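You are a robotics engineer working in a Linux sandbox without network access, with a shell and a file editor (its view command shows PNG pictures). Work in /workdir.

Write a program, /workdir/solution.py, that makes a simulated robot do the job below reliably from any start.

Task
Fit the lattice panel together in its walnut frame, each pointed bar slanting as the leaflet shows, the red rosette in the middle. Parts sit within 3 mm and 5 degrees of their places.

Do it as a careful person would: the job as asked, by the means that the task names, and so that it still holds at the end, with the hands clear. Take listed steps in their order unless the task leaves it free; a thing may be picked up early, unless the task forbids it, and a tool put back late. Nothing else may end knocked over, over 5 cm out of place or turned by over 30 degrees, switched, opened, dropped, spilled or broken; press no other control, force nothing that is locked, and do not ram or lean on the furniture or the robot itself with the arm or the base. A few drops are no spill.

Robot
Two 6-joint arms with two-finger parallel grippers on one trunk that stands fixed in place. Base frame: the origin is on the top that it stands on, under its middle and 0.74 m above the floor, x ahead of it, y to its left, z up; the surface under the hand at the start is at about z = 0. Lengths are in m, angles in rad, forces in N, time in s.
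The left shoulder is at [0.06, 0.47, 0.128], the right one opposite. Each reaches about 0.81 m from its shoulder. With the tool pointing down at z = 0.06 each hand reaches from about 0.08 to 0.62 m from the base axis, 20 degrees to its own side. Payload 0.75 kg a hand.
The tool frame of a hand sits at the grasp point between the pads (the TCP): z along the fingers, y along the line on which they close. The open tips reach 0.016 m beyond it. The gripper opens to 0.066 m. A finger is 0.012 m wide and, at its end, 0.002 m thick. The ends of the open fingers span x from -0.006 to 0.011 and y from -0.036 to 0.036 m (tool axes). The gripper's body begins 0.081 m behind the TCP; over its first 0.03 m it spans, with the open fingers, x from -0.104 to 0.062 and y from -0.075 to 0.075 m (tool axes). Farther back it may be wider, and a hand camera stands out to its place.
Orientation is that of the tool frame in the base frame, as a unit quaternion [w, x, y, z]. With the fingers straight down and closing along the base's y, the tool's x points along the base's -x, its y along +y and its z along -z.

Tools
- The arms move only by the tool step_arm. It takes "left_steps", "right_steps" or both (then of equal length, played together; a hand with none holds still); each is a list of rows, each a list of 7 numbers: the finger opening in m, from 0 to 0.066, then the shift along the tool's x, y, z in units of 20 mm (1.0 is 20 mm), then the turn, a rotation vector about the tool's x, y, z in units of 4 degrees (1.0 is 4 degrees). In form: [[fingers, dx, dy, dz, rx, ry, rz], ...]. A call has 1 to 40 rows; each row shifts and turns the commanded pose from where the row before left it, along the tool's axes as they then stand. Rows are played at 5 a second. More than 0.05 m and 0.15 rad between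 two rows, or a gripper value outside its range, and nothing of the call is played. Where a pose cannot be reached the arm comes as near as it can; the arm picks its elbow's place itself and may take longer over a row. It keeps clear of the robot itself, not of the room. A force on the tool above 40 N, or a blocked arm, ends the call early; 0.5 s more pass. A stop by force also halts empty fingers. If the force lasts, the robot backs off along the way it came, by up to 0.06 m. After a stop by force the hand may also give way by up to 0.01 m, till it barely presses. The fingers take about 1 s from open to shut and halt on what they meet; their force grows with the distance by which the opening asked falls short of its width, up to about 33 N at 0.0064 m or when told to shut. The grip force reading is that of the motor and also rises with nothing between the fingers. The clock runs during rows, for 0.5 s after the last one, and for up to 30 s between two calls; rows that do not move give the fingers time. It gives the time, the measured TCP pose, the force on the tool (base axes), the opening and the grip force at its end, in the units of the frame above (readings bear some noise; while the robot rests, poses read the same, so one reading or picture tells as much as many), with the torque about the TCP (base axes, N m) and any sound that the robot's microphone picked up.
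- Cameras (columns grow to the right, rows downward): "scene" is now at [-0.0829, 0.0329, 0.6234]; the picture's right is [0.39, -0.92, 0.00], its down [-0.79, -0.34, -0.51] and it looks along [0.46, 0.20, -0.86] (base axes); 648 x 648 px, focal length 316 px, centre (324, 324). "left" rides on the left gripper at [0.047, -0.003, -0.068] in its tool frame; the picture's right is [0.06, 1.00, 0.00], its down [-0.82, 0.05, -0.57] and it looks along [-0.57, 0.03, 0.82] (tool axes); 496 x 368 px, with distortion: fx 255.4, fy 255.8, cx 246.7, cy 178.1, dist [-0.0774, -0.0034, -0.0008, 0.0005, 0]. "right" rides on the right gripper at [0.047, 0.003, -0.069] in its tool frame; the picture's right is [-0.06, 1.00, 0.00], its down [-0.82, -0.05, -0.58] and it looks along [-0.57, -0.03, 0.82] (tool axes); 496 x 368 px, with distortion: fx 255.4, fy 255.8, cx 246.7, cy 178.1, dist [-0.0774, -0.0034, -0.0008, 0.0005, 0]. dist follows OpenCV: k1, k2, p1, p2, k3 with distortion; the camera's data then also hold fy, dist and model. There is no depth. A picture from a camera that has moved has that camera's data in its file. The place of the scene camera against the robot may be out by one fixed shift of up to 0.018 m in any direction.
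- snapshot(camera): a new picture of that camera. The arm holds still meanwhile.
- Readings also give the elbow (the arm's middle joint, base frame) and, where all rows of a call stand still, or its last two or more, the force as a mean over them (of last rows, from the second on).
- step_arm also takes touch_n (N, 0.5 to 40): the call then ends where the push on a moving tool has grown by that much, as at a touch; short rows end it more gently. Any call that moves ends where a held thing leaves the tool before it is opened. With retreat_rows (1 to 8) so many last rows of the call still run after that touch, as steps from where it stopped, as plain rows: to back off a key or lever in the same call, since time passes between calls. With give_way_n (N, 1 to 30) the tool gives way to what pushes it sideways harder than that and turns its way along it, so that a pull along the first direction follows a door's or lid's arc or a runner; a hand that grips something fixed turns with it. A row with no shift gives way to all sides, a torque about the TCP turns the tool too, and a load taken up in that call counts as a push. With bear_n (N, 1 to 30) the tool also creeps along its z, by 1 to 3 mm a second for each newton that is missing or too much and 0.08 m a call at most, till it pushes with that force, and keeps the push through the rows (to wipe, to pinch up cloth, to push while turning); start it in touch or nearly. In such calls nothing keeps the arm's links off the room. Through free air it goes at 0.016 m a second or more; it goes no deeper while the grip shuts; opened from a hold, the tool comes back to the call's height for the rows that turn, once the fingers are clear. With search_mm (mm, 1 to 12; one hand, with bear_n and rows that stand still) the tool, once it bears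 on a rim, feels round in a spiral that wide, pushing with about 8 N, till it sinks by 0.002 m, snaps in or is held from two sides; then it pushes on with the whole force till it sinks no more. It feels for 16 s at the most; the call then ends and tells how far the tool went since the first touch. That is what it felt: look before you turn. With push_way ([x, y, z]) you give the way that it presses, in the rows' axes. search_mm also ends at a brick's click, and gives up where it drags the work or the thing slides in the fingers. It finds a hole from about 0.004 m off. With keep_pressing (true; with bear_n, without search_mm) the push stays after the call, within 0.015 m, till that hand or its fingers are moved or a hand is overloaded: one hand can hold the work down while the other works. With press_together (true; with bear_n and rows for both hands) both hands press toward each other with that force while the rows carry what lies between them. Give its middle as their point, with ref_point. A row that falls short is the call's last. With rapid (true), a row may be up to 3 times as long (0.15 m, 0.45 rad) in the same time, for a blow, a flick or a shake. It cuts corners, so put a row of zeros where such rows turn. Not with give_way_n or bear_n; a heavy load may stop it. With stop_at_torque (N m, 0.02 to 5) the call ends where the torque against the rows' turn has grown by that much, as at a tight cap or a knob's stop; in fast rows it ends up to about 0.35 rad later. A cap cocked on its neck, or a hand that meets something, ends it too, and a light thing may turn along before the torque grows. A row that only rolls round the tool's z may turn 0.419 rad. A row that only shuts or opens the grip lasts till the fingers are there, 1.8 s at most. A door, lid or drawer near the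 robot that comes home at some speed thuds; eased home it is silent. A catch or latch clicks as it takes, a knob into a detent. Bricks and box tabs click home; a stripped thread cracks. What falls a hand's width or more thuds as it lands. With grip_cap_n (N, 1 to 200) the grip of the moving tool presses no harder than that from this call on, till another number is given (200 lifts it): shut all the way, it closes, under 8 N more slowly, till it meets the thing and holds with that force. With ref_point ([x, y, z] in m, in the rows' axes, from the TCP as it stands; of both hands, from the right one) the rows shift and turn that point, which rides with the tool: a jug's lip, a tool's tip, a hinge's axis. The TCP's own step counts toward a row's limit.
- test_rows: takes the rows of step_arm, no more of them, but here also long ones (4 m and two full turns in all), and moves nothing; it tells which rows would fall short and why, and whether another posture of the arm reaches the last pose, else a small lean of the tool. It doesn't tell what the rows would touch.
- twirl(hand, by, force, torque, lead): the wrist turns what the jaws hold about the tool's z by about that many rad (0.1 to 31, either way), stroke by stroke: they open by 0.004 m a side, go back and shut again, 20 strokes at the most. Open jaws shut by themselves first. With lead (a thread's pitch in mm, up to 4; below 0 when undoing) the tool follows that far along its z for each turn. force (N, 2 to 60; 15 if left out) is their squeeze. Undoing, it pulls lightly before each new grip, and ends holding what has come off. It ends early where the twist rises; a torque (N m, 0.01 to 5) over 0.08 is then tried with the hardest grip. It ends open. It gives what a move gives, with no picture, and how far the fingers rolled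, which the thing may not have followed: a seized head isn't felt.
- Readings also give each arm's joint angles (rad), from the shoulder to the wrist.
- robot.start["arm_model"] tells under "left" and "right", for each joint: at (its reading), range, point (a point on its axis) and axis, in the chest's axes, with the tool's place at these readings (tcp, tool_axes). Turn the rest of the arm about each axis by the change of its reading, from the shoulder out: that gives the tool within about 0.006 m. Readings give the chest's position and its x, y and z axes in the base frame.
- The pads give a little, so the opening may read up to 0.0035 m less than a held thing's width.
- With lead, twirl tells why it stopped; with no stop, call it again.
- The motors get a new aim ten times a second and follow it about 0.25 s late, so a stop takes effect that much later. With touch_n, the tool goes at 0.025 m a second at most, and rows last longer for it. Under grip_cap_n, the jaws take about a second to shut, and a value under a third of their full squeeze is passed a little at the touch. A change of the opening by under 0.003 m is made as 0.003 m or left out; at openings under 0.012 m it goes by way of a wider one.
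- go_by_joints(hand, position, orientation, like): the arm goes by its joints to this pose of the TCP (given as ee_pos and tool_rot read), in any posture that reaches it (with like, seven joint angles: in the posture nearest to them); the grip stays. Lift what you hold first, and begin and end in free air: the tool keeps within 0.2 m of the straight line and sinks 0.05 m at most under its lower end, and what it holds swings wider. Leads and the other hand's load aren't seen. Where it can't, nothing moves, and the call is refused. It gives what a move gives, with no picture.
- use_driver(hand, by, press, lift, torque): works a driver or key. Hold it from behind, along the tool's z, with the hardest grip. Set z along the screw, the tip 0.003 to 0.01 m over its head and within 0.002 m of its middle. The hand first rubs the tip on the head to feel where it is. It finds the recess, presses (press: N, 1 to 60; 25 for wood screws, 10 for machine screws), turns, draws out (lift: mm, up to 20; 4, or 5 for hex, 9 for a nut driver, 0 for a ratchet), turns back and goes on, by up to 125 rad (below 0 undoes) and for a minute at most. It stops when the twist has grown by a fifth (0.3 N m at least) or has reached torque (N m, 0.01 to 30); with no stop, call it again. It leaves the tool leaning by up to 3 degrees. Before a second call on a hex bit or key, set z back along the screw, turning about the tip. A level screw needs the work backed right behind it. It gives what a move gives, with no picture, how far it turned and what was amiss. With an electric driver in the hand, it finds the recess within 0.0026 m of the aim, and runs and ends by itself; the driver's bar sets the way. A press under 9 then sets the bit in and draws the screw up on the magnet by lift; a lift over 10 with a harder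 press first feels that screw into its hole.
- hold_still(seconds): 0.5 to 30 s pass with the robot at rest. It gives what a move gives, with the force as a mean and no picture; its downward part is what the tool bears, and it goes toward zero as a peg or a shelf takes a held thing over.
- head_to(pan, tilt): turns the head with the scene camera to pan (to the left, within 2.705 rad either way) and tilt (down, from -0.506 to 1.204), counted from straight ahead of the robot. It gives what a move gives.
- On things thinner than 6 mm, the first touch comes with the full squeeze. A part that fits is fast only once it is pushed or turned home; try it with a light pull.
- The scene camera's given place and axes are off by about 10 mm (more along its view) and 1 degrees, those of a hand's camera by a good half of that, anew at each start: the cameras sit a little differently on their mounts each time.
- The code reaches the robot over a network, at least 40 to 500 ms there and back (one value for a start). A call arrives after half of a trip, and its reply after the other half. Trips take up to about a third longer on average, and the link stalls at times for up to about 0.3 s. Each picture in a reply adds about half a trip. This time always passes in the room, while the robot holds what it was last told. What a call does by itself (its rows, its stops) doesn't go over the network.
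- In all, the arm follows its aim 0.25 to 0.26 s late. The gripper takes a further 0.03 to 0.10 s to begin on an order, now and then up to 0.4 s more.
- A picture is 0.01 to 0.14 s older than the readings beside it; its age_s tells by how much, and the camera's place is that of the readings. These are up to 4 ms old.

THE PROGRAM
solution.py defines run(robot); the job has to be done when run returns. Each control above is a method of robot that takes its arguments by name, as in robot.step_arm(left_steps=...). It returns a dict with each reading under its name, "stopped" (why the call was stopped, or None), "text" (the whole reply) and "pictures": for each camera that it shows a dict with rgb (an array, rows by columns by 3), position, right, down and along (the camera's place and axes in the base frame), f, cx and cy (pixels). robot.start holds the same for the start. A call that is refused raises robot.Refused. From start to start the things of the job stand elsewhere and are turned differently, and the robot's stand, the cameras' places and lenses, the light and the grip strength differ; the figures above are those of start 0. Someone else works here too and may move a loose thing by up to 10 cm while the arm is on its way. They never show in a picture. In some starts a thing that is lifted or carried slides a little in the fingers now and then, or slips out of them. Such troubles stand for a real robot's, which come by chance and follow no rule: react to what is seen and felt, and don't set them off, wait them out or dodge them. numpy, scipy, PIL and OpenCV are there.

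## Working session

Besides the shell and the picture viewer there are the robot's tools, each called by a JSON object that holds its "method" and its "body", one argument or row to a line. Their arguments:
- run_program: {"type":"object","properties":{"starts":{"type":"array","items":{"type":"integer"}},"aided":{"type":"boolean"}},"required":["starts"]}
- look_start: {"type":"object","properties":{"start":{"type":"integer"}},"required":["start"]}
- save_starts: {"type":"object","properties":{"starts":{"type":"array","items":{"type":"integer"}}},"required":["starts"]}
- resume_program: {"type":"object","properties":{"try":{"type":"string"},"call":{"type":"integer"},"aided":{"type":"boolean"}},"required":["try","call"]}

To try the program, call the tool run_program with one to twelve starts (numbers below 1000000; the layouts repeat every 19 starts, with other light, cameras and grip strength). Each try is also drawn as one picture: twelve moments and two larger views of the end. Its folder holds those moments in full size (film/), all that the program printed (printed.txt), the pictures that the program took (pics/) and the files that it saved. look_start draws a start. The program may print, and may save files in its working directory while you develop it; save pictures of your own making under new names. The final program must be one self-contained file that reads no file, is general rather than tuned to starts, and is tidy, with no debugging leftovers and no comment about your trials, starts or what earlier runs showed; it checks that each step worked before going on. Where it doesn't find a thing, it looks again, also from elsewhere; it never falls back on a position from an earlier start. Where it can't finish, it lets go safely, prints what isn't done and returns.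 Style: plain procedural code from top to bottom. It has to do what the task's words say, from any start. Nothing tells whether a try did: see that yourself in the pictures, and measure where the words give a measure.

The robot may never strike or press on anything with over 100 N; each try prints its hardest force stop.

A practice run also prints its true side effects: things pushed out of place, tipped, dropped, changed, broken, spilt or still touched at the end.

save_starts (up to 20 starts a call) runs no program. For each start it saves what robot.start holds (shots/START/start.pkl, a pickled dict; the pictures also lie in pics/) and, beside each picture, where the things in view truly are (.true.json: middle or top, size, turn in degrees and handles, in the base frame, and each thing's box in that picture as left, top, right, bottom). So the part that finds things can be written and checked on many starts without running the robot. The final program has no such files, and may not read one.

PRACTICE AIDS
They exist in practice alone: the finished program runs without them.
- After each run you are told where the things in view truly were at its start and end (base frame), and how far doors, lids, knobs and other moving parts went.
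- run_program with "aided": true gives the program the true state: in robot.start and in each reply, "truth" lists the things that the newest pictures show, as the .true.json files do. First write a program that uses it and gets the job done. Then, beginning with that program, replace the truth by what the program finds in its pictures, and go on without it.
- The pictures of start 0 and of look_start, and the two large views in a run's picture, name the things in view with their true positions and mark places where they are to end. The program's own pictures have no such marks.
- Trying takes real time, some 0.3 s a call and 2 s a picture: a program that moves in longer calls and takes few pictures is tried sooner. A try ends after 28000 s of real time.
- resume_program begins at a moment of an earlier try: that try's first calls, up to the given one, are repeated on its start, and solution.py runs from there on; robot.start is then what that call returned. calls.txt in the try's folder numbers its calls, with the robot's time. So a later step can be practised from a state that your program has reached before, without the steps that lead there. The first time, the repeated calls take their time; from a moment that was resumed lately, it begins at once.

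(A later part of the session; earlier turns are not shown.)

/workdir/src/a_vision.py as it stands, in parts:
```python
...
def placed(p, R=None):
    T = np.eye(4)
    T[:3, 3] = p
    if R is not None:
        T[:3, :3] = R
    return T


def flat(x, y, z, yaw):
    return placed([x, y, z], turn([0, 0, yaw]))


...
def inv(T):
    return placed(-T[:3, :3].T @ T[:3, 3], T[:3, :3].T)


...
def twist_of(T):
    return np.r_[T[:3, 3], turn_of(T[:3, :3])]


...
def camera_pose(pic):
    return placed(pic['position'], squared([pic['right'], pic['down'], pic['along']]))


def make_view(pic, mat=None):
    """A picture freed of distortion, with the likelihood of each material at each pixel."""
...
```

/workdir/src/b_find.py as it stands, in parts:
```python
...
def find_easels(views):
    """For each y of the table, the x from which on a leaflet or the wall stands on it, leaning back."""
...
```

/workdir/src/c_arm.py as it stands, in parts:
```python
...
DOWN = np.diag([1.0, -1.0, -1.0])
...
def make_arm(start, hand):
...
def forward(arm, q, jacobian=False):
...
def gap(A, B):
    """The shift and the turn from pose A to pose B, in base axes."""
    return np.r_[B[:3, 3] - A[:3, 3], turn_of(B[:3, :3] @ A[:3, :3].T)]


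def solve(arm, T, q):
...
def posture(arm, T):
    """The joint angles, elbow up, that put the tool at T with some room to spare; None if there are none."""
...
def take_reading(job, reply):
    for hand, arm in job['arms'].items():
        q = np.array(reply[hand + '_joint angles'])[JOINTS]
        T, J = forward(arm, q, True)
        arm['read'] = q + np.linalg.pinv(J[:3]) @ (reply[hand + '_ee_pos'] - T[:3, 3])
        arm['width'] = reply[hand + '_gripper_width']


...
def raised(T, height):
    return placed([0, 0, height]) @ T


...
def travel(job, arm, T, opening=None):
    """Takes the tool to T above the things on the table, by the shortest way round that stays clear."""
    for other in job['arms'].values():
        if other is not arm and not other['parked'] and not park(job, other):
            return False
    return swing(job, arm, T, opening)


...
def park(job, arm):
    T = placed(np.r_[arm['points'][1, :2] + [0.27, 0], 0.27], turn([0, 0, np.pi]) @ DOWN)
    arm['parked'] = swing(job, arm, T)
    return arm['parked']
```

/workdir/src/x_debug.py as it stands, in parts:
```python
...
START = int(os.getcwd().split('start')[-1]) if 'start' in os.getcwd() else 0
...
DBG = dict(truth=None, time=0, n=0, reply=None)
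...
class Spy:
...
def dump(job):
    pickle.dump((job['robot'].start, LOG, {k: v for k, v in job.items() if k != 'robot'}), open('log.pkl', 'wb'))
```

View /workdir/runs/007_start3/film.png

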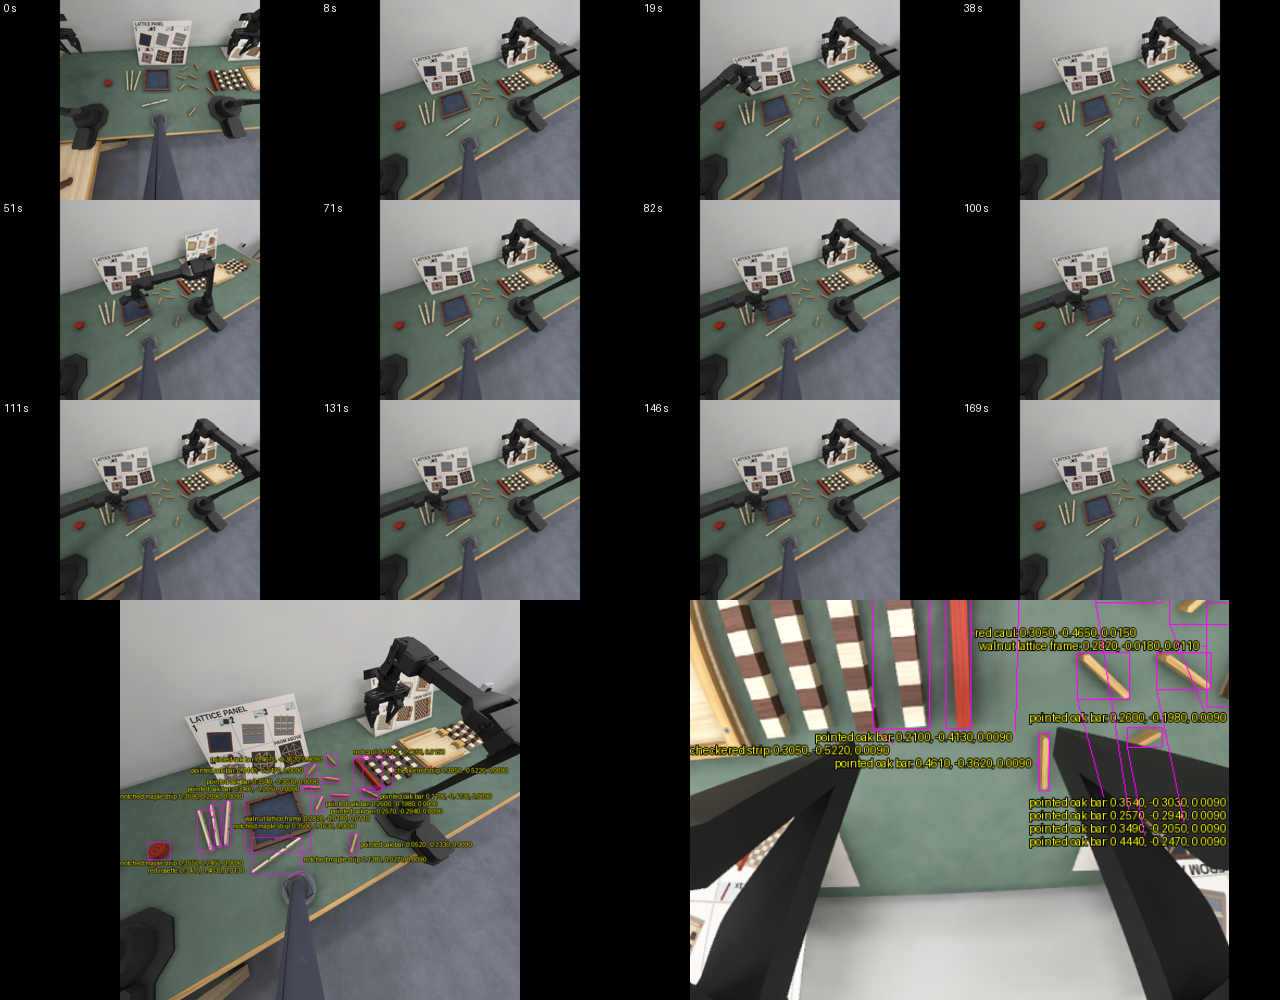

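```bash
cd /workdir; cat > t12.py <<'E'
import pickle,sys
exec(open('src/a_vision.py').read()+open('src/b_find.py').read()+open('src/c_arm.py').read())
np.set_printoptions(precision=1, suppress=True, linewidth=200)
for s in (3,16):
    q0,out,job=pickle.load(open(f'runs/007_start{s}/stairs.pkl','rb'))
    arm=job['arms']['left']
    print('frame',job['frame'][:3,3]*1e3, 'errors',np.degrees(arm['errors'][:6]),arm['errors'][6:9]*1e3, 'q0',q0, forward(arm,q0)[:3,3]*1e3, 'sag',arm['sag']*1e3)
    for u,r0,r1,qq,seen,t in out:
        x=''
        if seen is not None:
            d=twist_of(inv(job['frame'])@seen[0]); x=str(np.r_[d[:3]*1e3,d[3:]*1e3])+' %.2f'%seen[1]
        print(u*1e3,r0*1e3,(r0-u)*1e3,(r1-r0)*1e3 if seen is not None else '',x)
E
python3 t12.py > t12.out; head -12 t12.out; echo; tail -75 t12.out
```

```text
frame [287.7   1.7   0. ] errors [  4.7   1.3 -14.7   1.6  12.3   2.7] [ -3.7 -70.4   8.3] q0 [ 1.   0.4  1.6 -0.1  1.1  0.1] [313.9  94.3  38. ] sag [ 0.5 -3.   9.6 -2.9 -5.5  0.2]
[ 1.   1.6 -1.3  1.  -1.   1. ] [-1.4  0.1 -0.3  4.2  0.5 -0. ] [-2.4 -1.5  1.   3.2  1.5 -1. ] [ 0.7 -1.2  0.7  0.6  0.6  0.1] [-0.1 -2.7  2.2 -2.   1.9  7.8] 0.00
[ 2.   3.2 -2.6  2.  -2.   2. ] [-1.7  0.1 -0.7  6.1  0.2 -0. ] [-3.7 -3.1  1.9  4.1  2.2 -2. ]  
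[ 3.   4.8 -3.9  3.  -3.   3. ] [-1.6 -0.3 -0.8  6.2 -1.7 -0. ] [-4.6 -5.1  3.1  3.2  1.3 -3. ] [ 0.8 -0.6  0.6  0.5  1.5 -0.1] [0. 0. 0. 0. 0. 0.] 0.00
[ 4.   6.4 -5.2  4.  -4.   4. ] [-1.5  0.1 -1.4  6.2 -1.9 -0. ] [-5.5 -6.3  3.8  2.2  2.1 -4. ]  
[ 5.   8.  -6.5  5.  -5.   5. ] [-0.5  0.5 -2.5  5.8 -1.4  0. ] [-5.5 -7.5  4.   0.8  3.6 -5. ] [ 0.1  0.3 -0.3  1.   1.5 -0.1] [-0. -0. -0.  0.  0. -0.] 0.00
[ 6.   9.6 -7.8  6.  -6.   6. ] [-0.1  1.7 -4.1  7.  -2.6  0. ] [-6.1 -7.9  3.7  1.   3.4 -6. ]  
[ 7.  11.2 -9.1  7.  -7.   7. ] [-0.2  1.9 -4.5  8.9 -4.2  0. ] [-7.2 -9.3  4.6  1.9  2.8 -7. ] [-0.1 -0.1  0.2  1.3  1.  -0.1] [ 1.2  0.  -0.1 -0.1  0.  -3. ] 0.00
[  8.   12.8 -10.4   8.   -8.    8. ] [-0.   2.9 -6.2  9.  -4.4  0. ] [-8.  -9.9  4.2  1.   3.6 -8. ]  
[  9.   14.4 -11.7   9.   -9.    9. ] [ 0.3  3.5 -7.9  9.1 -4.3  2. ] [ -8.7 -10.9   3.8   0.1   4.7  -7. ] [-0.3  0.1  0.7  1.1  0.3 -1.6] [-0. -0. -0. -0. -0.  0.] 0.00
[ 10.  16. -13.  10. -10.  10.] [ 0.4  5.1 -9.8 11.2 -6.9  2. ] [ -9.6 -10.9   3.2   1.2   3.1  -8. ]  
[ 11.   17.6 -14.3  11.  -11.   11. ] [ 0.8  5.  -9.7 11.3 -8.8  2. ] [-10.2 -12.6   4.6   0.3   2.2  -9. ] [-0.6  0.2  1.   1.   0.1 -0.7] [ 0.9  0.  -0.1 -0.1  0.  -2.3] 0.00

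[ 6.   9.6 -7.8  6.  -6.   6. ] [  1.6  -0.1  -0.6   3.8 -10.4   5. ] [-4.4 -9.7  7.2 -2.2 -4.4 -1. ] [ 0.3 -1.3  2.1  1.1  0.2  0.6] [-0.  -2.7  2.3 -2.1  1.9  7.6] 0.00
frame [362.4  40.6   0. ] errors [ 0.2  0.  -0.2 -1.1  1.3  1.3] [ 9.1 -5.3 -1.8] q0 [1.  0.5 1.3 0.  1.3 0. ] [339.5  60.6  67.1] sag [-1.4 -1.3  0.6  2.4 -0.3 -3.8]
[ 1.   1.6 -1.3  1.  -1.   1. ] [-1.9 -7.  -4.8  1.3 -0.3 -4.1] [-2.9 -8.6 -3.5  0.3  0.7 -5.1] [-0.   1.2 -2.1  0.7  2.5 -0.1] [ 0.4  0.2  0.   1.1 -0.9  0.7] 0.95
[ 2.   3.2 -2.6  2.  -2.   2. ] [-1.4 -4.3 -4.5  1.6 -0.3 -4.1] [-3.4 -7.5 -1.9 -0.4  1.7 -6.1]  
[ 3.   4.8 -3.9  3.  -3.   3. ] [-1.9 -2.4 -4.   1.3 -2.8 -4.1] [-4.9 -7.2 -0.1 -1.7  0.2 -7.1] [ 0.   2.  -3.1  0.5  2.8  0.1] [ 0.5  0.2 -0.   1.3 -1.1  1.2] 0.95
[ 4.   6.4 -5.2  4.  -4.   4. ] [-1.4  0.7 -4.2  1.5 -3.  -4.1] [-5.4 -5.7  1.  -2.5  1.  -8.1]  
[ 5.   8.  -6.5  5.  -5.   5. ] [ 0.5  1.9 -4.1  1.5 -2.6 -3.1] [-4.5 -6.1  2.4 -3.5  2.4 -8.1] [ 0.6  2.2 -3.4  0.3  2.5 -0.2] [ 0.3 -0.   0.   1.3 -1.   1.1] 0.94
[ 6.   9.6 -7.8  6.  -6.   6. ] [ 0.8  4.3 -4.1  6.6 -6.9  0.9] [-5.2 -5.3  3.7  0.6 -0.9 -5.1]  
[ 7.  11.2 -9.1  7.  -7.   7. ] [ 2.7  8.  -5.2  6.6 -4.4  2.9] [-4.3 -3.2  3.9 -0.4  2.6 -4.1] [-0.2  0.7 -1.6 -0.2  1.5 -0.2] [ 0.4  0.4  0.   1.2 -0.9  1. ] 0.94
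[  8.   12.8 -10.4   8.   -8.    8. ] [ 2.9 11.3 -6.1  5.9 -6.8  3.9] [-5.1 -1.5  4.3 -2.1  1.2 -4.1]  
[  9.   14.4 -11.7   9.   -9.    9. ] [  4.   11.8  -6.9   6.3 -11.1   3.9] [-5.  -2.6  4.8 -2.7 -2.1 -5.1] [ 1.   1.  -1.2 -0.1  1.4  0.5] [ 0.3  0.2 -0.1  1.5 -1.1  0.9] 0.94
[ 10.  16. -13.  10. -10.  10.] [  4.8  12.   -7.2   6.2 -11.    3.9] [-5.2 -4.   5.8 -3.8 -1.  -6.1]  
[ 11.   17.6 -14.3  11.  -11.   11. ] [  8.4  12.2  -7.5   6.1 -11.3   7.9] [-2.6 -5.4  6.8 -4.9 -0.3 -3.1] [ 0.3  0.6 -0.9  0.4  1.7 -0.6] [ 0.3  0.3 -0.   1.5 -1.1  1.1] 0.94
[ 12.   19.2 -15.6  12.  -12.   12. ] [  8.8  12.3  -7.8   6.2 -11.6   7.9] [-3.2 -6.9  7.8 -5.8  0.4 -4.1]  
[ 11.   17.6 -14.3  11.  -11.   11. ] [  8.8  12.3  -7.8   6.2 -11.6   7.9] [-2.2 -5.3  6.5 -4.8 -0.6 -3.1] [-0.   0.7 -1.   0.4  1.9 -0.6] [ 0.3  0.4 -0.   1.2 -1.   1. ] 0.94
[ 10.  16. -13.  10. -10.  10.] [  8.9  12.4  -8.    6.3 -11.8   7.9] [-1.1 -3.6  5.  -3.7 -1.8 -2.1]  
[  9.   14.4 -11.7   9.   -9.    9. ] [  8.9  12.4  -8.    6.3 -11.8   7.9] [-0.1 -2.   3.7 -2.7 -2.8 -1.1] [ 0.1  0.6 -0.8  0.5  2.  -0.4] [ 0.3  0.3  0.   1.1 -1.1  1. ] 0.94
[  8.   12.8 -10.4   8.   -8.    8. ] [  9.   12.4  -7.8   6.3 -11.6   7.9] [ 1.  -0.4  2.6 -1.7 -3.6 -0.1]  
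[ 7.  11.2 -9.1  7.  -7.   7. ] [  9.   12.4  -7.8   6.3 -11.6   7.9] [ 2.   1.2  1.3 -0.7 -4.6  0.9] [-0.   0.9 -0.9  0.5  1.8 -0.3] [ 0.3  0.3 -0.   1.3 -1.1  1.1] 0.94
[ 6.   9.6 -7.8  6.  -6.   6. ] [  8.9  12.5  -7.6   6.3 -11.5   7.9] [ 2.9  2.9  0.2  0.3 -5.5  1.9]  
[ 5.   8.  -6.5  5.  -5.   5. ] [ 8.7 12.2 -7.3  6.2 -2.1  7.9] [ 3.7  4.2 -0.8  1.2  2.9  2.9] [ 0.2  1.2 -1.7  0.6  1.5 -0.4] [ 0.3  0.3 -0.   1.6 -0.9  0.9] 0.94
[ 4.   6.4 -5.2  4.  -4.   4. ] [ 8.6 12.  -7.3  6.1 -4.1  7.9] [ 4.6  5.6 -2.1  2.1 -0.1  3.9]  
[ 3.   4.8 -3.9  3.  -3.   3. ] [ 8.8 12.3 -7.1  2.2 -6.   7.9] [ 5.8  7.5 -3.2 -0.8 -3.   4.9] [-0.5  1.2 -1.5  1.6  2.  -0.9] [ 0.4  0.3 -0.1  1.4 -0.5  1.1] 0.94
[ 2.   3.2 -2.6  2.  -2.   2. ] [ 7.5 12.4 -3.8  2.5 -6.6  7.9] [ 5.5  9.2 -1.2  0.5 -4.6  5.9]  
[ 1.   1.6 -1.3  1.  -1.   1. ] [ 5.5 11.7 -3.7  2.5 -6.3  5.9] [ 4.5 10.1 -2.4  1.5 -5.3  4.9] [-0.7  0.9 -0.6  0.7  1.3  0.2] [ 0.4  0.5 -0.2  1.4 -0.9  1.1] 0.94
[ 0.  0. -0.  0.  0.  0.] [ 3.7 11.  -3.2  2.2 -5.9  3.9] [ 3.7 11.  -3.2  2.2 -5.9  3.9]  
[-1.  -1.6  1.3 -1.   1.  -1. ] [ 3.  11.6 -0.7  1.7 -4.6  3.9] [ 4.  13.2 -2.   2.7 -5.6  4.9] [-0.6  0.8 -0.8 -1.4  3.7 -0.4] [ 0.4  0.5 -0.1  1.8 -0.5  0.8] 0.94
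[-2.  -3.2  2.6 -2.   2.  -2. ] [ 2.5 10.7 -0.3 -0.5  0.1  3.9] [ 4.5 13.9 -2.9  1.5 -1.9  5.9]  
[-3.  -4.8  3.9 -3.   3.  -3. ] [-0.1 10.7  2.1 -0.7 -1.1  3.9] [ 2.9 15.5 -1.8  2.3 -4.1  6.9] [ 0.3  1.4 -1.9  0.5  2.3 -0.6] [ 0.4  0.2 -0.1  1.5 -0.2  0.9] 0.94
[-4.  -6.4  5.2 -4.   4.  -4. ] [-0.2 10.2  2.7 -0.7 -1.4  3.9] [ 3.8 16.6 -2.5  3.3 -5.4  7.9]  
[-5.  -8.   6.5 -5.   5.  -5. ] [-2.5  8.1  3.4 -0.5 -0.8  2.9] [ 2.5 16.1 -3.1  4.5 -5.8  7.9] [-0.1  1.7 -3.   0.1  2.4 -1.8] [ 0.6  0.2  0.1  1.  -0.7  1.1] 0.94
[-6.  -9.6  7.8 -6.   6.  -6. ] [-2.7  7.2  5.8 -3.6  2.9 -4.1] [ 3.3 16.8 -2.   2.4 -3.1  1.9]  
[ -7.  -11.2   9.1  -7.    7.   -7. ] [-3.9  2.  12.7 -4.   0.2 -4.1] [ 3.1 13.2  3.6  3.  -6.8  2.9] [ 0.2  0.8 -1.2 -0.2  1.8 -0.1] [ 0.3  0.2 -0.   1.1 -0.5  1. ] 0.94
[ -8.  -12.8  10.4  -8.    8.   -8. ] [-3.9  1.5 13.2 -5.3 -0.1 -4.1] [ 4.1 14.3  2.8  2.7 -8.1  3.9]  
[ -9.  -14.4  11.7  -9.    9.   -9. ] [-4.6  0.  13.6 -5.5  0.9 -4.1] [ 4.4 14.4  1.9  3.5 -8.1  4.9] [-0.1  1.2 -1.2  1.2  1.3 -0.7] [ 0.3  0.2 -0.1  1.  -0.6  1.1] 0.94
[-10. -16.  13. -10.  10. -10.] [-7.2 -2.4 14.6 -7.8  8.9 -6.1] [ 2.8 13.6  1.6  2.2 -1.1  3.9]  
[-11.  -17.6  14.3 -11.   11.  -11. ] [-6.9 -2.7 14.9 -9.6  9.2 -6.1] [ 4.1 14.9  0.6  1.4 -1.8  4.9] [-0.2  1.4 -2.6  1.1  2.6 -0.9] [ 0.4  0.2  0.1  1.  -0.7  1.1] 0.95
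[-12.  -19.2  15.6 -12.   12.  -12. ] [-7.  -3.1 14.7 -9.7  9.2 -6.1] [ 5.  16.1 -0.9  2.3 -2.8  5.9]  
[-11.  -17.6  14.3 -11.   11.  -11. ] [-7.3 -3.3 14.7 -9.8  9.4 -6.1] [ 3.7 14.3  0.4  1.2 -1.6  4.9] [-0.2  1.2 -1.9  1.2  2.3 -1.1] [ 0.4  0.3  0.   1.1 -0.5  1.1] 0.95
[-10. -16.  13. -10.  10. -10.] [-7.6 -3.8 15.3 -9.2  9.1 -6.1] [ 2.4 12.2  2.3  0.8 -0.9  3.9]  
[ -9.  -14.4  11.7  -9.    9.   -9. ] [-7.6 -3.7 14.8 -9.1  8.7 -6.1] [ 1.4 10.7  3.1 -0.1 -0.3  2.9] [ 0.   0.7 -1.6  0.4  2.8 -1.1] [ 0.3  0.2  0.1  1.  -0.4  0.9] 0.95
[ -8.  -12.8  10.4  -8.    8.   -8. ] [-7.6 -4.  14.5 -9.2  8.5 -6.1] [ 0.4  8.8  4.1 -1.2  0.5  1.9]  
[ -7.  -11.2   9.1  -7.    7.   -7. ] [-7.6 -4.2 14.5 -9.2  8.6 -8.1] [-0.6  7.   5.4 -2.2  1.6 -1.1] [-0.2  1.6 -2.6  0.3  2.6  0.7] [ 0.5  0.1 -0.   1.2 -0.8  1.1] 0.95
[-6.  -9.6  7.8 -6.   6.  -6. ] [-7.6 -4.3 14.  -9.1  8.3 -6.1] [-1.6  5.3  6.2 -3.1  2.3 -0.1]  
[-5.  -8.   6.5 -5.   5.  -5. ] [-7.7 -4.3 14.  -9.2  7.9 -6.1] [-2.7  3.7  7.5 -4.2  2.9 -1.1] [ 0.   1.3 -2.4  0.3  2.  -1.3] [ 0.4  0.2 -0.   1.  -0.5  1. ] 0.95
[-4.  -6.4  5.2 -4.   4.  -4. ] [-7.7 -4.4 13.5 -9.2  7.6 -6.1] [-3.7  2.   8.3 -5.2  3.6 -2.1]  
[-3.  -4.8  3.9 -3.   3.  -3. ] [-7.5 -4.9 12.2 -9.1  7.5 -6.1] [-4.5 -0.1  8.3 -6.1  4.5 -3.1] [-0.   1.  -1.9  0.4  2.5 -1.2] [ 0.3  0.3  0.1  0.8 -0.3  1.1] 0.95
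[-2.  -3.2  2.6 -2.   2.  -2. ] [-7.1 -5.4 12.  -1.9  0.6 -6.1] [-5.1 -2.2  9.4  0.1 -1.4 -4.1]  
[-1.  -1.6  1.3 -1.   1.  -1. ] [-6.6 -5.4 11.7 -2.5  0.3 -6.1] [-5.6 -3.8 10.4 -1.5 -0.7 -5.1] [-0.4  1.7 -1.9  1.6  2.1 -0.7] [ 0.2  0.2 -0.1  0.9 -0.8  1.1] 0.95
[ 0. -0.  0.  0.  0.  0.] [-6.9 -4.9 10.3 -0.6  0.6 -6.1] [-6.9 -4.9 10.3 -0.6  0.6 -6.1]  
[ 1.   1.6 -1.3  1.  -1.   1. ] [-6.4 -2.8  4.1 -0.5  3.6 -6.1] [-7.4 -4.4  5.4 -1.5  4.6 -7.1] [ 0.5  1.  -1.5 -0.2  1.5 -0.9] [ 0.3  0.2 -0.1  0.9 -0.7  0.9] 0.95
[ 2.   3.2 -2.6  2.  -2.   2. ] [-3.4 -1.8  2.6 -0.9 -3.  -4.1] [-5.4 -5.   5.2 -2.9 -1.  -6.1]  
[ 3.   4.8 -3.9  3.  -3.   3. ] [-1.5 -0.4  2.9 -0.5 -4.5 -3.1] [-4.5 -5.2  6.8 -3.5 -1.5 -6.1] [-0.   1.2 -2.2  0.1  2.2 -0.7] [ 0.3  0.3  0.   0.8 -0.7  0.9] 0.95
[ 4.   6.4 -5.2  4.  -4.   4. ] [ 0.2  0.3  2.4 -0.6 -5.6 -1.1] [-3.8 -6.1  7.6 -4.6 -1.6 -5.1]  
[ 5.   8.  -6.5  5.  -5.   5. ] [ 1.6  1.5  2.  -0.8 -5.6  0.9] [-3.4 -6.5  8.5 -5.8 -0.6 -4.1] [ 1.4  1.8 -2.2  0.4  1.7 -0.1] [ 0.2  0.2  0.   1.  -0.8  1. ] 0.94
[ 6.   9.6 -7.8  6.  -6.   6. ] [ 3.3  3.5  1.  -0.2 -6.4  0.9] [-2.7 -6.1  8.8 -6.2 -0.4 -5.1]  
[ 6.   9.6 -7.8  6.  -6.   6. ] [ 3.3  4.  -0.2 -0.2 -5.9  0.9] [-2.7 -5.6  7.6 -6.2  0.1 -5.1] [-0.1  0.7 -1.4 -0.2  2.1 -0.1] [ 0.3  0.2 -0.   0.9 -0.9  1. ] 0.94
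[ 6.   9.6 -7.8  6.  -6.   6. ] [ 3.7  5.  -0.5 -0.8 -6.2  0.9] [-2.3 -4.6  7.3 -6.8 -0.2 -5.1]  
[ 3.   4.8 -3.9  3.  -3.   3. ] [ 3.8  5.3 -1.3 -0.8 -4.9  0.9] [ 0.8  0.5  2.6 -3.8 -1.9 -2.1] [-0.7  0.4 -0.2  0.3  1.5 -0.2] [ 0.3  0.5 -0.1  1.2 -0.8  0.9] 0.94
[0. 0. 0. 0. 0. 0.] [ 3.8  5.3 -1.6 -0.8 -4.4  0.9] [ 3.8  5.3 -1.6 -0.8 -4.4  0.9] [-0.7  0.2  0.1  0.5  1.1 -0.2] [ 0.2  0.5 -0.1  1.1 -0.7  0.9] 0.94
[-3.  -4.8  3.9 -3.   3.  -3. ] [ 0.8  5.1 -1.9 -0.4  7.5 -1.1] [ 3.8  9.9 -5.8  2.6  4.5  1.9] [-0.4  0.3  0.5  0.4  1.1  0.4] [ 0.1  0.4 -0.2  1.  -0.5  0.8] 0.94
[-6.  -9.6  7.8 -6.   6.  -6. ] [-5.2  5.1 -1.8 -2.   7.1 -6.1] [ 0.8 14.7 -9.6  4.   1.1 -0.1] [-0.4  0.8 -1.5 -1.   2.7 -0.1] [ 0.3  0.2  0.   1.  -0.5  0.7] 0.95
[ -9.  -14.4  11.7  -9.    9.   -9. ] [-6.   4.5  5.5 -3.3  9.6 -6.1] [ 3.  18.9 -6.2  5.7  0.6  2.9] [ 0.2  1.4 -2.1 -0.7  2.5  0.2] [ 0.3  0.2 -0.   1.3 -0.2  1. ] 0.94
[-12.  -19.2  15.6 -12.   12.  -12. ] [ -7.3   0.3   8.2 -12.    9.5  -6.1] [ 4.7 19.5 -7.4 -0.  -2.5  5.9] [-0.2  1.8 -2.  -0.   2.6 -0.5] [ 0.3  0.1 -0.1  0.9 -0.4  0.9] 0.95
[ -9.  -14.4  11.7  -9.    9.   -9. ] [ -7.5   0.4   7.7 -12.1  11.   -6.1] [ 1.5 14.8 -4.  -3.1  2.   2.9] [-0.2  1.2 -0.8 -0.1  1.2 -0.6] [ 0.4  0.2 -0.1  0.9 -0.4  1. ] 0.95
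[-6.  -9.6  7.8 -6.   6.  -6. ] [-7.7 -0.6  9.2 -9.2  1.6 -6.1] [-1.7  9.   1.4 -3.2 -4.4 -0.1] [ 0.2  1.  -0.8 -0.1  2.5 -0.3] [ 0.1  0.5 -0.1  1.6  0.2  0.9] 0.94
[-3.  -4.8  3.9 -3.   3.  -3. ] [-7.1 -0.3  8.2 -9.7  6.7 -6.1] [-4.1  4.5  4.3 -6.7  3.7 -3.1] [ 0.   0.7 -0.9  0.6  1.  -0.4] [ 0.3  0.4 -0.1  1.1 -0.4  1. ] 0.95
[-0.  0.  0. -0.  0. -0.] [-5.2 -0.7  6.1 -2.8  6.8 -4.1] [-5.2 -0.7  6.1 -2.8  6.8 -4.1] [-0.3  1.5 -2.3  1.3  1.2 -0.9] [ 0.4  0.1  0.   0.7 -1.   1.3] 0.95
[ 3.   4.8 -3.9  3.  -3.   3. ] [-0.3 -0.1  1.3 -2.   4.7 -3.1] [-3.3 -4.9  5.2 -5.   7.7 -6.1] [-0.5  3.  -4.7  0.9  0.8 -1. ] [ 0.5  0.  -0.2  0.6 -0.9  0.7] 0.94
[ 6.   9.6 -7.8  6.  -6.   6. ] [ 4.4  6.  -5.7 -2.5 -4.8  7.9] [-1.6 -3.6  2.1 -8.5  1.2  1.9] [-0.2  2.4 -1.8  4.7  1.8  0.4] [ 0.2  0.2 -0.3  0.8 -0.1  1.4] 0.94
[-6.  -9.6  7.8 -6.   6.  -6. ] [-2.   7.8 -0.2 -3.7  4.7 -3.1] [ 4.  17.4 -8.   2.3 -1.3  2.9] [-0.5  1.  -1.4  0.4  2.8 -0.3] [0.3 0.3 0.  1.3 0.  0.8] 0.94
[ 6.   9.6 -7.8  6.  -6.   6. ] [ 4.   7.2  0.9 -0.7 -7.7  2.9] [-2.  -2.4  8.7 -6.7 -1.7 -3.1] [ 0.8  1.8 -2.9  0.1  2.  -1.4] [ 0.5  0.3  0.1  1.3 -1.   1.2] 0.94
[-6.  -9.6  7.8 -6.   6.  -6. ] [-0.6  7.3  2.8 -0.1  2.1 -1.1] [ 5.4 16.9 -5.   5.9 -3.9  4.9] [ 0.   1.4 -2.1 -2.5  3.2 -0.7] [ 0.4  0.2  0.2  1.1 -0.7  1.2] 0.94
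[ 6.   9.6 -7.8  6.  -6.   6. ] [ 6.3  6.2  5.  -2.2 -6.2  2.9] [ 0.3 -3.4 12.8 -8.2 -0.2 -3.1] [ 0.6  1.7 -2.1  1.2  2.3 -0.5] [ 0.3  0.2 -0.1  1.3 -0.7  0.9] 0.94
[ 6.   9.6 -7.8  6.  -6.   6. ] [ 7.2  6.7  3.8 -2.6 -5.8  2.9] [ 1.2 -2.9 11.6 -8.6  0.2 -3.1] [-0.3  1.4 -2.1  1.7  2.2 -0.5] [ 0.4  0.2 -0.1  1.3 -0.7  0.9] 0.94
```

```bash
cd /workdir; cat > e5.py <<'E'


def raw(job, arm, qs):
    rows = []
    for q in qs:
        aim = forward(arm, q)
        step = twist_of(inv(arm['aim']) @ aim)
        rows.append([float(v) for v in (arm['opening'], *step[:3] / 0.02, *step[3:] / np.radians(4))])
        arm['aim'] = aim
    r = job['robot'].step_arm(**{arm['hand'] + '_steps': rows})
    take_reading(job, r)
    return r


def run(robot):
    robot = Spy(robot)
    job = dict(robot=robot, arms={hand: dict(make_arm(robot.start, hand), sightings=[]) for hand in ('left', 'right')})
    job['easels'] = find_easels([make_view(robot.start['pictures']['scene'])])
    out = []
    rng = np.random.default_rng(START)
    arm = job['arms']['left' if START % 2 else 'right']
    side = 1 if START % 2 else -1
    F = np.array([4.5, 10, 6, 4, 4, 5.5]) * 1e-3
    for n in range(3):
        T = flat(rng.uniform(0.2, 0.35), side * rng.uniform(0.0, 0.15), 0.09, np.pi - side * rng.uniform(0.3, 1.5)) @ placed([0, 0, 0], DOWN)
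        travel(job, arm, T, 0.008)
        J = forward(arm, arm['read'], True)[1]
        way = np.sign(np.linalg.solve(J, [0, 0, -1, 0, 0, 0]) + 1e-6)
        for name, pattern in (('ilc2', [-4, -4, -2, 0]), ('ilc4', [-4, -4, -3, -2, -1, 0]), ('fast', [-4, -4, 0]), ('degauss', [-2, -2, 1.6, 1.6, -1.3, -1.3, 1, 1, -0.7, -0.7, 0.4, 0]), ('kick', [-3, -3, -1, 1, 1, 0]), ('dither', [2, -2, 2, -2, 1.5, -1.5, 1, -1, 0])):
            goal = posture(arm, raised(T, 0) @ placed(rng.uniform(-0.003, 0.003, 3)))
            u = goal + (way * F if name in ('ilc2', 'ilc4', 'fast') else 0)
            for it in range(6):
                raw(job, arm, [u + way * F * p for p in pattern])
                out.append((n, name, it, u.copy(), arm['read'].copy(), goal, gap(forward(arm, goal), forward(arm, arm['read']))))
                u = u + (goal - arm['read']) * (1 if it == 0 else 0.5)
        # shoulder-only descent from a centred command
        for k in range(3):
            u = u.copy()
            q_before = arm['read'].copy()
            raw(job, arm, [u + np.array([0, 0.010 + 0.006 * (k + 1), 0, 0, 0, 0])])
            out.append((n, 'shoulder', k, u.copy(), arm['read'].copy(), q_before, gap(forward(arm, q_before), forward(arm, arm['read']))))
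        pic = robot.snapshot(camera=arm['hand'])['pictures'][arm['hand']]
        print({k: v for k, v in pic.items() if k != 'rgb'}, {k: v for k, v in DBG['reply'].items() if k.startswith(arm['hand'])})
        print((inv(forward(arm, arm['read']) @ arm['mount']) @ camera_pose(pic)) * 1e3)
    pickle.dump(out, open('fine.pkl', 'wb'))
    park(job, arm)
    print('\n' * 50)
E
cat src/a_vision.py src/b_find.py src/c_arm.py src/d_survey.py src/x_debug.py e5.py > solution.py
```

```text
(no output)
```

{"method": "run_program", "body": {
  "starts": [3,16,8]
}}

```text
start 3: the program ran to its end; ended at 247 s after 125 calls; force stops 0; side effects: none; picture: runs/008_start3/film.png
truly, at the start (base frame, m): walnut lattice frame middle [0.347, -0.002, 0.011], turned -94.0 degrees; notched maple strip middle [0.359, 0.209, 0.009], turned 0.0 degrees; notched maple strip middle [0.355, 0.245, 0.009], turned 7.0 degrees; notched maple strip middle [0.138, 0.027, 0.009], turned -79.0 degrees; notched maple strip middle [0.35, 0.163, 0.009], turned -13.0 degrees; pointed oak bar middle [0.26, -0.198, 0.009], turned -47.0 degrees; pointed oak bar middle [0.052, -0.233, 0.009], turned -47.0 degrees; pointed oak bar middle [0.461, -0.362, 0.009], turned -174.0 degrees; pointed oak bar middle [0.354, -0.303, 0.009], turned -127.0 degrees; pointed oak bar middle [0.257, -0.294, 0.009], turned -119.0 degrees; pointed oak bar middle [0.349, -0.205, 0.009], turned 64.0 degrees; pointed oak bar middle [0.444, -0.247, 0.009], turned 123.0 degrees; pointed oak bar middle [0.21, -0.413, 0.009], turned 30.0 degrees; red rosette middle [0.341, 0.403, 0.013], turned -39.0 degrees; red caul middle [0.305, -0.465, 0.015], turned -90.0 degrees; checkered strip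 middle [0.305, -0.522, 0.009], turned -90.0 degrees
truly, at the end (base frame, m): walnut lattice frame middle [0.347, -0.002, 0.011], turned -94.0 degrees; notched maple strip middle [0.359, 0.209, 0.009], turned 0.0 degrees; notched maple strip middle [0.355, 0.245, 0.009], turned 7.0 degrees; notched maple strip middle [0.138, 0.027, 0.009], turned -79.0 degrees; notched maple strip middle [0.35, 0.163, 0.009], turned -13.0 degrees; pointed oak bar middle [0.26, -0.198, 0.009], turned -47.0 degrees; pointed oak bar middle [0.052, -0.233, 0.009], turned -47.0 degrees; pointed oak bar middle [0.461, -0.362, 0.009], turned -174.0 degrees; pointed oak bar middle [0.354, -0.303, 0.009], turned -127.0 degrees; pointed oak bar middle [0.257, -0.294, 0.009], turned -119.0 degrees; pointed oak bar middle [0.349, -0.205, 0.009], turned 64.0 degrees; pointed oak bar middle [0.444, -0.247, 0.009], turned 123.0 degrees; pointed oak bar middle [0.21, -0.413, 0.009], turned 30.0 degrees; red rosette middle [0.341, 0.403, 0.013], turned -39.0 degrees; red caul middle [0.305, -0.465, 0.015], turned -90.0 degrees; checkered strip middle [0.305, -0.522, 0.009], turned -90.0 degrees
{'position': array([0.2, 0.1, 0.1]), 'right': array([0.9, 0.4, 0. ]), 'down': array([ 0.3, -0.8,  0.6]), 'along': array([ 0.2, -0.5, -0.8]), 'f': 255.4, 'cx': 246.7, 'cy': 178.1, 'fy': 255.8, 'dist': array([-0.1, -0. , -0. ,  0. ,  0. ]), 'model': 'radial', 'age_s': 0.032} {'left_ee_pos': [0.2106, 0.0362, 0.0839], 'left_tool_rot': [-0.006, 0.591, 0.807, 0.005], 'left_wrist_force': [-2.7, 6.1, 0.2], 'left_ft_torque': [-0.08, 0.0, 0.02], 'left_gripper_width': 0.0083, 'left_grasp_force': 0.1, 'left_joint angles': [1.237, 0.422, 0.0, 1.466, -0.002, 1.271, -0.026], 'left_elbow': [0.1181, 0.3019, 0.3769], "left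 joints allow a turn about the tool's z of": [2.967, -2.967]}
[[1000.    -0.3    0.5    0.4]
 [   0.3 1000.    -3.7   -0.6]
 [  -0.5    3.7 1000.    -0.3]
 [   0.     0.     0.  1000. ]]
{'position': array([0.3, 0.1, 0.1]), 'right': array([0.6, 0.8, 0. ]), 'down': array([ 0.7, -0.5,  0.6]), 'along': array([ 0.5, -0.3, -0.8]), 'f': 255.4, 'cx': 246.7, 'cy': 178.1, 'fy': 255.8, 'dist': array([-0.1, -0. , -0. ,  0. ,  0. ]), 'model': 'radial', 'age_s': 0.048} {'left_ee_pos': [0.348, 0.0457, 0.0836], 'left_tool_rot': [-0.003, 0.331, 0.944, 0.002], 'left_wrist_force': [-0.5, 0.3, 2.6], 'left_ft_torque': [0.03, 0.04, -0.03], 'left_gripper_width': 0.0083, 'left_grasp_force': 0.1, 'left_joint angles': [0.974, 0.606, 0.0, 1.157, 0.0, 1.386, 0.297], 'left_elbow': [0.1841, 0.288, 0.3409], "left joints allow a turn about the tool's z of": [3.316, -2.618]}
[[1000.    -0.     0.7   -0. ]
 [   0.  1000.    -3.7   -0.8]
 [  -0.7    3.7 1000.     0.6]
 [   0.     0.     0.  1000. ]]
{'position': array([0.3, 0.2, 0.1]), 'right': array([0.7, 0.7, 0. ]), 'down': array([ 0.6, -0.6,  0.6]), 'along': array([ 0.4, -0.4, -0.8]), 'f': 255.4, 'cx': 246.7, 'cy': 178.1, 'fy': 255.8, 'dist': array([-0.1, -0. , -0. ,  0. ,  0. ]), 'model': 'radial', 'age_s': 0.04} {'left_ee_pos': [0.3038, 0.1231, 0.0808], 'left_tool_rot': [-0.008, 0.396, 0.918, 0.004], 'left_wrist_force': [-3.3, 3.3, 0.1], 'left_ft_torque': [-0.06, -0.12, 0.09], 'left_gripper_width': 0.0083, 'left_grasp_force': 0.0, 'left_joint angles': [0.956, 0.318, 0.0, 1.642, 0.002, 1.201, 0.141], 'left_elbow': [0.1461, 0.347, 0.395], "left joints allow a turn about the tool's z of": [3.142, -2.793]}
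[[1000.     0.2   -0.8    0. ]
 [  -0.2 1000.     0.    -0.2]
 [   0.8   -0.  1000.    -0.2]
 [   0.     0.     0.  1000. ]]

start 16: the program ran to its end; ended at 236 s after 125 calls; force stops 0; side effects: none; picture: runs/008_start16/film.png
truly, at the start (base frame, m): walnut lattice frame middle [0.365, 0.039, 0.011], turned 170.0 degrees; notched maple strip middle [0.302, 0.202, 0.009], turned 8.0 degrees; notched maple strip middle [0.458, 0.288, 0.009], turned 16.0 degrees; notched maple strip middle [0.368, 0.399, 0.009], turned -3.0 degrees; notched maple strip middle [0.337, 0.344, 0.009], turned -3.0 degrees; pointed oak bar middle [0.139, -0.258, 0.009], turned 43.0 degrees; pointed oak bar middle [0.424, -0.317, 0.009], turned -121.0 degrees; pointed oak bar middle [0.186, 0.028, 0.009], turned -108.0 degrees; pointed oak bar middle [0.297, -0.214, 0.009], turned 6.0 degrees; pointed oak bar middle [0.247, -0.165, 0.009], turned 177.0 degrees; pointed oak bar middle [0.359, -0.156, 0.009], turned -140.0 degrees; pointed oak bar middle [0.127, -0.024, 0.009], turned 55.0 degrees; pointed oak bar middle [0.317, -0.281, 0.009], turned 34.0 degrees; red rosette middle [0.167, 0.333, 0.013], turned 64.0 degrees; leaflet middle [0.607, 0.026, 0.133], turned -90.0 degrees; red caul middle [0.305, -0.415, 0.015], turned -90.0 degrees
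truly, at the end (base frame, m): walnut lattice frame middle [0.365, 0.039, 0.011], turned 170.0 degrees; notched maple strip middle [0.302, 0.202, 0.009], turned 8.0 degrees; notched maple strip middle [0.458, 0.288, 0.009], turned 16.0 degrees; notched maple strip middle [0.368, 0.399, 0.009], turned -3.0 degrees; notched maple strip middle [0.337, 0.344, 0.009], turned -3.0 degrees; pointed oak bar middle [0.139, -0.258, 0.009], turned 43.0 degrees; pointed oak bar middle [0.424, -0.317, 0.009], turned -121.0 degrees; pointed oak bar middle [0.186, 0.028, 0.009], turned -108.0 degrees; pointed oak bar middle [0.297, -0.214, 0.009], turned 6.0 degrees; pointed oak bar middle [0.247, -0.165, 0.009], turned 177.0 degrees; pointed oak bar middle [0.359, -0.156, 0.009], turned -140.0 degrees; pointed oak bar middle [0.127, -0.024, 0.009], turned 55.0 degrees; pointed oak bar middle [0.317, -0.281, 0.009], turned 34.0 degrees; red rosette middle [0.167, 0.333, 0.013], turned 64.0 degrees; red caul middle [0.305, -0.415, 0.015], turned -90.0 degrees; checkered strip middle [0.305, -0.472, 0.009], turned -90.0 degrees
{'position': array([ 0.2, -0.1,  0.1]), 'right': array([-0.3,  0.9, -0. ]), 'down': array([0.8, 0.3, 0.6]), 'along': array([ 0.5,  0.2, -0.8]), 'f': 255.4, 'cx': 246.7, 'cy': 178.1, 'fy': 255.8, 'dist': array([-0.1, -0. , -0. ,  0. ,  0. ]), 'model': 'radial', 'age_s': 0.033} {'right_ee_pos': [0.2856, -0.0649, 0.0788], 'right_tool_rot': [-0.005, -0.204, 0.979, -0.006], 'right_wrist_force': [-0.8, -3.0, 0.6], 'right_ft_torque': [0.02, 0.07, -0.01], 'right_gripper_width': 0.007, 'right_grasp_force': 0.1, 'right_joint angles': [1.063, 0.442, 0.0, 1.45, 0.002, 1.264, 0.649], 'right_elbow': [0.1491, -0.3112, 0.3742], "right joints allow a turn about the tool's z of":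 [2.269, -3.665]}
[[1000.    -0.4   -0.2    0.1]
 [   0.4 1000.     1.1    0.1]
 [   0.2   -1.1 1000.    -0.2]
 [   0.     0.     0.  1000. ]]
{'position': array([ 0.2, -0.1,  0.2]), 'right': array([-0.7,  0.7, -0. ]), 'down': array([0.6, 0.5, 0.6]), 'along': array([ 0.4,  0.4, -0.8]), 'f': 255.4, 'cx': 246.7, 'cy': 178.1, 'fy': 255.8, 'dist': array([-0.1, -0. , -0. ,  0. ,  0. ]), 'model': 'radial', 'age_s': 0.026} {'right_ee_pos': [0.2456, -0.0843, 0.0861], 'right_tool_rot': [-0.003, -0.383, 0.924, -0.004], 'right_wrist_force': [-0.7, -0.7, 1.9], 'right_ft_torque': [-0.06, 0.03, 0.04], 'right_gripper_width': 0.007, 'right_grasp_force': 0.1, 'right_joint angles': [1.122, 0.318, 0.0, 1.623, -0.002, 1.211, 0.335], 'right_elbow': [0.125, -0.3341, 0.3939], "right joints allow a turn about the tool's z of": [2.618, -3.316]}
[[1000.    -0.8   -0.8    0.1]
 [   0.8 1000.    -2.5   -0.9]
 [   0.8    2.5 1000.     0.4]
 [   0.     0.     0.  1000. ]]
{'position': array([ 0.3, -0.1,  0.2]), 'right': array([-0.9,  0.5,  0. ]), 'down': array([0.4, 0.7, 0.6]), 'along': array([ 0.3,  0.5, -0.8]), 'f': 255.4, 'cx': 246.7, 'cy': 178.1, 'fy': 255.8, 'dist': array([-0.1, -0. , -0. ,  0. ,  0. ]), 'model': 'radial', 'age_s': 0.022} {'right_ee_pos': [0.3056, -0.0942, 0.082], 'right_tool_rot': [-0.006, -0.513, 0.858, -0.004], 'right_wrist_force': [-3.4, -4.1, 0.5], 'right_ft_torque': [-0.1, 0.03, -0.03], 'right_gripper_width': 0.007, 'right_grasp_force': 0.0, 'right_joint angles': [0.993, 0.391, 0.0, 1.524, 0.0, 1.243, -0.086], 'right_elbow': [0.1529, -0.328, 0.383], "right joints allow a turn about the tool's z of": [3.142, -2.967]}
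[[1000.     1.5   -0.7   -0.1]
 [  -1.5 1000.     1.3   -0.5]
 [   0.7   -1.3 1000.    -0.3]
 [   0.     0.     0.  1000. ]]

start 8: the program ran to its end; ended at 268 s after 125 calls; force stops 0; side effects: none; picture: runs/008_start8/film.png
truly, at the start (base frame, m): walnut lattice frame middle [0.346, 0.061, 0.011], turned -87.0 degrees; notched maple strip middle [0.307, 0.235, 0.009], turned 16.0 degrees; notched maple strip middle [0.332, 0.303, 0.009], turned 8.0 degrees; notched maple strip middle [0.436, 0.396, 0.009], turned -172.0 degrees; notched maple strip middle [0.33, 0.345, 0.009], turned 0.0 degrees; pointed oak bar middle [0.248, -0.08, 0.009], turned -176.0 degrees; pointed oak bar middle [0.268, -0.244, 0.009], turned -162.0 degrees; pointed oak bar middle [0.128, -0.296, 0.009], turned -16.0 degrees; pointed oak bar middle [0.462, -0.121, 0.009], turned 96.0 degrees; pointed oak bar middle [0.378, -0.326, 0.009], turned 49.0 degrees; pointed oak bar middle [0.121, -0.165, 0.009], turned 170.0 degrees; pointed oak bar middle [0.177, 0.142, 0.009], turned -61.0 degrees; pointed oak bar middle [0.416, -0.224, 0.009], turned 161.0 degrees; red rosette middle [0.374, 0.473, 0.013], turned 112.0 degrees; red caul middle [0.305, -0.415, 0.015], turned -90.0 degrees; leaflet middle [0.61, 0.021, 0.133], turned -94.0 degrees
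truly, at the end (base frame, m): walnut lattice frame middle [0.346, 0.061, 0.011], turned -87.0 degrees; notched maple strip middle [0.307, 0.235, 0.009], turned 16.0 degrees; notched maple strip middle [0.332, 0.303, 0.009], turned 8.0 degrees; notched maple strip middle [0.436, 0.396, 0.009], turned -172.0 degrees; notched maple strip middle [0.33, 0.345, 0.009], turned 0.0 degrees; pointed oak bar middle [0.248, -0.08, 0.009], turned -176.0 degrees; pointed oak bar middle [0.268, -0.244, 0.009], turned -162.0 degrees; pointed oak bar middle [0.128, -0.296, 0.009], turned -16.0 degrees; pointed oak bar middle [0.462, -0.121, 0.009], turned 96.0 degrees; pointed oak bar middle [0.378, -0.326, 0.009], turned 49.0 degrees; pointed oak bar middle [0.121, -0.165, 0.009], turned 170.0 degrees; pointed oak bar middle [0.177, 0.142, 0.009], turned -61.0 degrees; pointed oak bar middle [0.416, -0.224, 0.009], turned 161.0 degrees; red rosette middle [0.374, 0.473, 0.013], turned 112.0 degrees; red caul middle [0.305, -0.415, 0.015], turned -90.0 degrees; checkered strip middle [0.305, -0.472, 0.009], turned -90.0 degrees
{'position': array([ 0.2, -0.2,  0.2]), 'right': array([-0.6,  0.8, -0. ]), 'down': array([0.7, 0.5, 0.6]), 'along': array([ 0.5,  0.3, -0.8]), 'f': 255.4, 'cx': 246.7, 'cy': 178.1, 'fy': 255.8, 'dist': array([-0.1, -0. , -0. ,  0. ,  0. ]), 'model': 'radial', 'age_s': 0.076} {'right_ee_pos': [0.2479, -0.148, 0.0816], 'right_tool_rot': [-0.005, -0.334, 0.943, -0.006], 'right_wrist_force': [-1.8, -1.7, 1.3], 'right_ft_torque': [0.01, -0.07, -0.04], 'right_gripper_width': 0.0087, 'right_grasp_force': 0.0, 'right_joint angles': [1.042, 0.162, 0.0, 1.869, 0.0, 1.127, 0.361], 'right_elbow': [0.114, -0.378, 0.415], "right joints allow a turn about the tool's z of":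 [2.618, -3.316]}
[[1000.     1.4   -0.9    0.4]
 [  -1.4 1000.    -0.3   -0.4]
 [   0.9    0.3 1000.    -0.4]
 [   0.     0.     0.  1000. ]]
{'position': array([ 0.2, -0.1,  0.2]), 'right': array([-0.6,  0.8, -0. ]), 'down': array([0.7, 0.5, 0.6]), 'along': array([ 0.5,  0.3, -0.8]), 'f': 255.4, 'cx': 246.7, 'cy': 178.1, 'fy': 255.8, 'dist': array([-0.1, -0. , -0. ,  0. ,  0. ]), 'model': 'radial', 'age_s': 0.102} {'right_ee_pos': [0.2226, -0.0525, 0.0817], 'right_tool_rot': [-0.007, -0.316, 0.949, -0.006], 'right_wrist_force': [-1.8, -4.9, 0.9], 'right_ft_torque': [0.06, -0.04, -0.05], 'right_gripper_width': 0.0087, 'right_grasp_force': 0.1, 'right_joint angles': [1.197, 0.391, 0.0, 1.524, 0.003, 1.246, 0.553], 'right_elbow': [0.1219, -0.312, 0.3831], "right joints allow a turn about the tool's z of": [2.443, -3.491]}
[[1000.    -0.4   -0.4    0.2]
 [   0.4 1000.    -1.    -0.3]
 [   0.4    1.  1000.    -0.3]
 [   0.     0.     0.  1000. ]]
{'position': array([ 0.3, -0. ,  0.2]), 'right': array([-0.6,  0.8, -0. ]), 'down': array([0.6, 0.5, 0.6]), 'along': array([ 0.4,  0.4, -0.8]), 'f': 255.4, 'cx': 246.7, 'cy': 178.1, 'fy': 255.8, 'dist': array([-0.1, -0. , -0. ,  0. ,  0. ]), 'model': 'radial', 'age_s': 0.086} {'right_ee_pos': [0.3506, -0.0188, 0.0868], 'right_tool_rot': [-0.002, -0.366, 0.931, -0.001], 'right_wrist_force': [-2.8, -3.4, 1.2], 'right_ft_torque': [0.11, -0.02, 0.02], 'right_gripper_width': 0.0087, 'right_grasp_force': 0.0, 'right_joint angles': [0.998, 0.705, 0.0, 0.972, 0.002, 1.471, 0.248], 'right_elbow': [0.1901, -0.2679, 0.318], "right joints allow a turn about the tool's z of": [2.793, -3.316]}
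[[1000.     3.3   -2.8    0.5]
 [  -3.3 1000.    -7.4   -1.7]
 [   2.8    7.4 1000.     0.6]
 [   0.     0.     0.  1000. ]]
```

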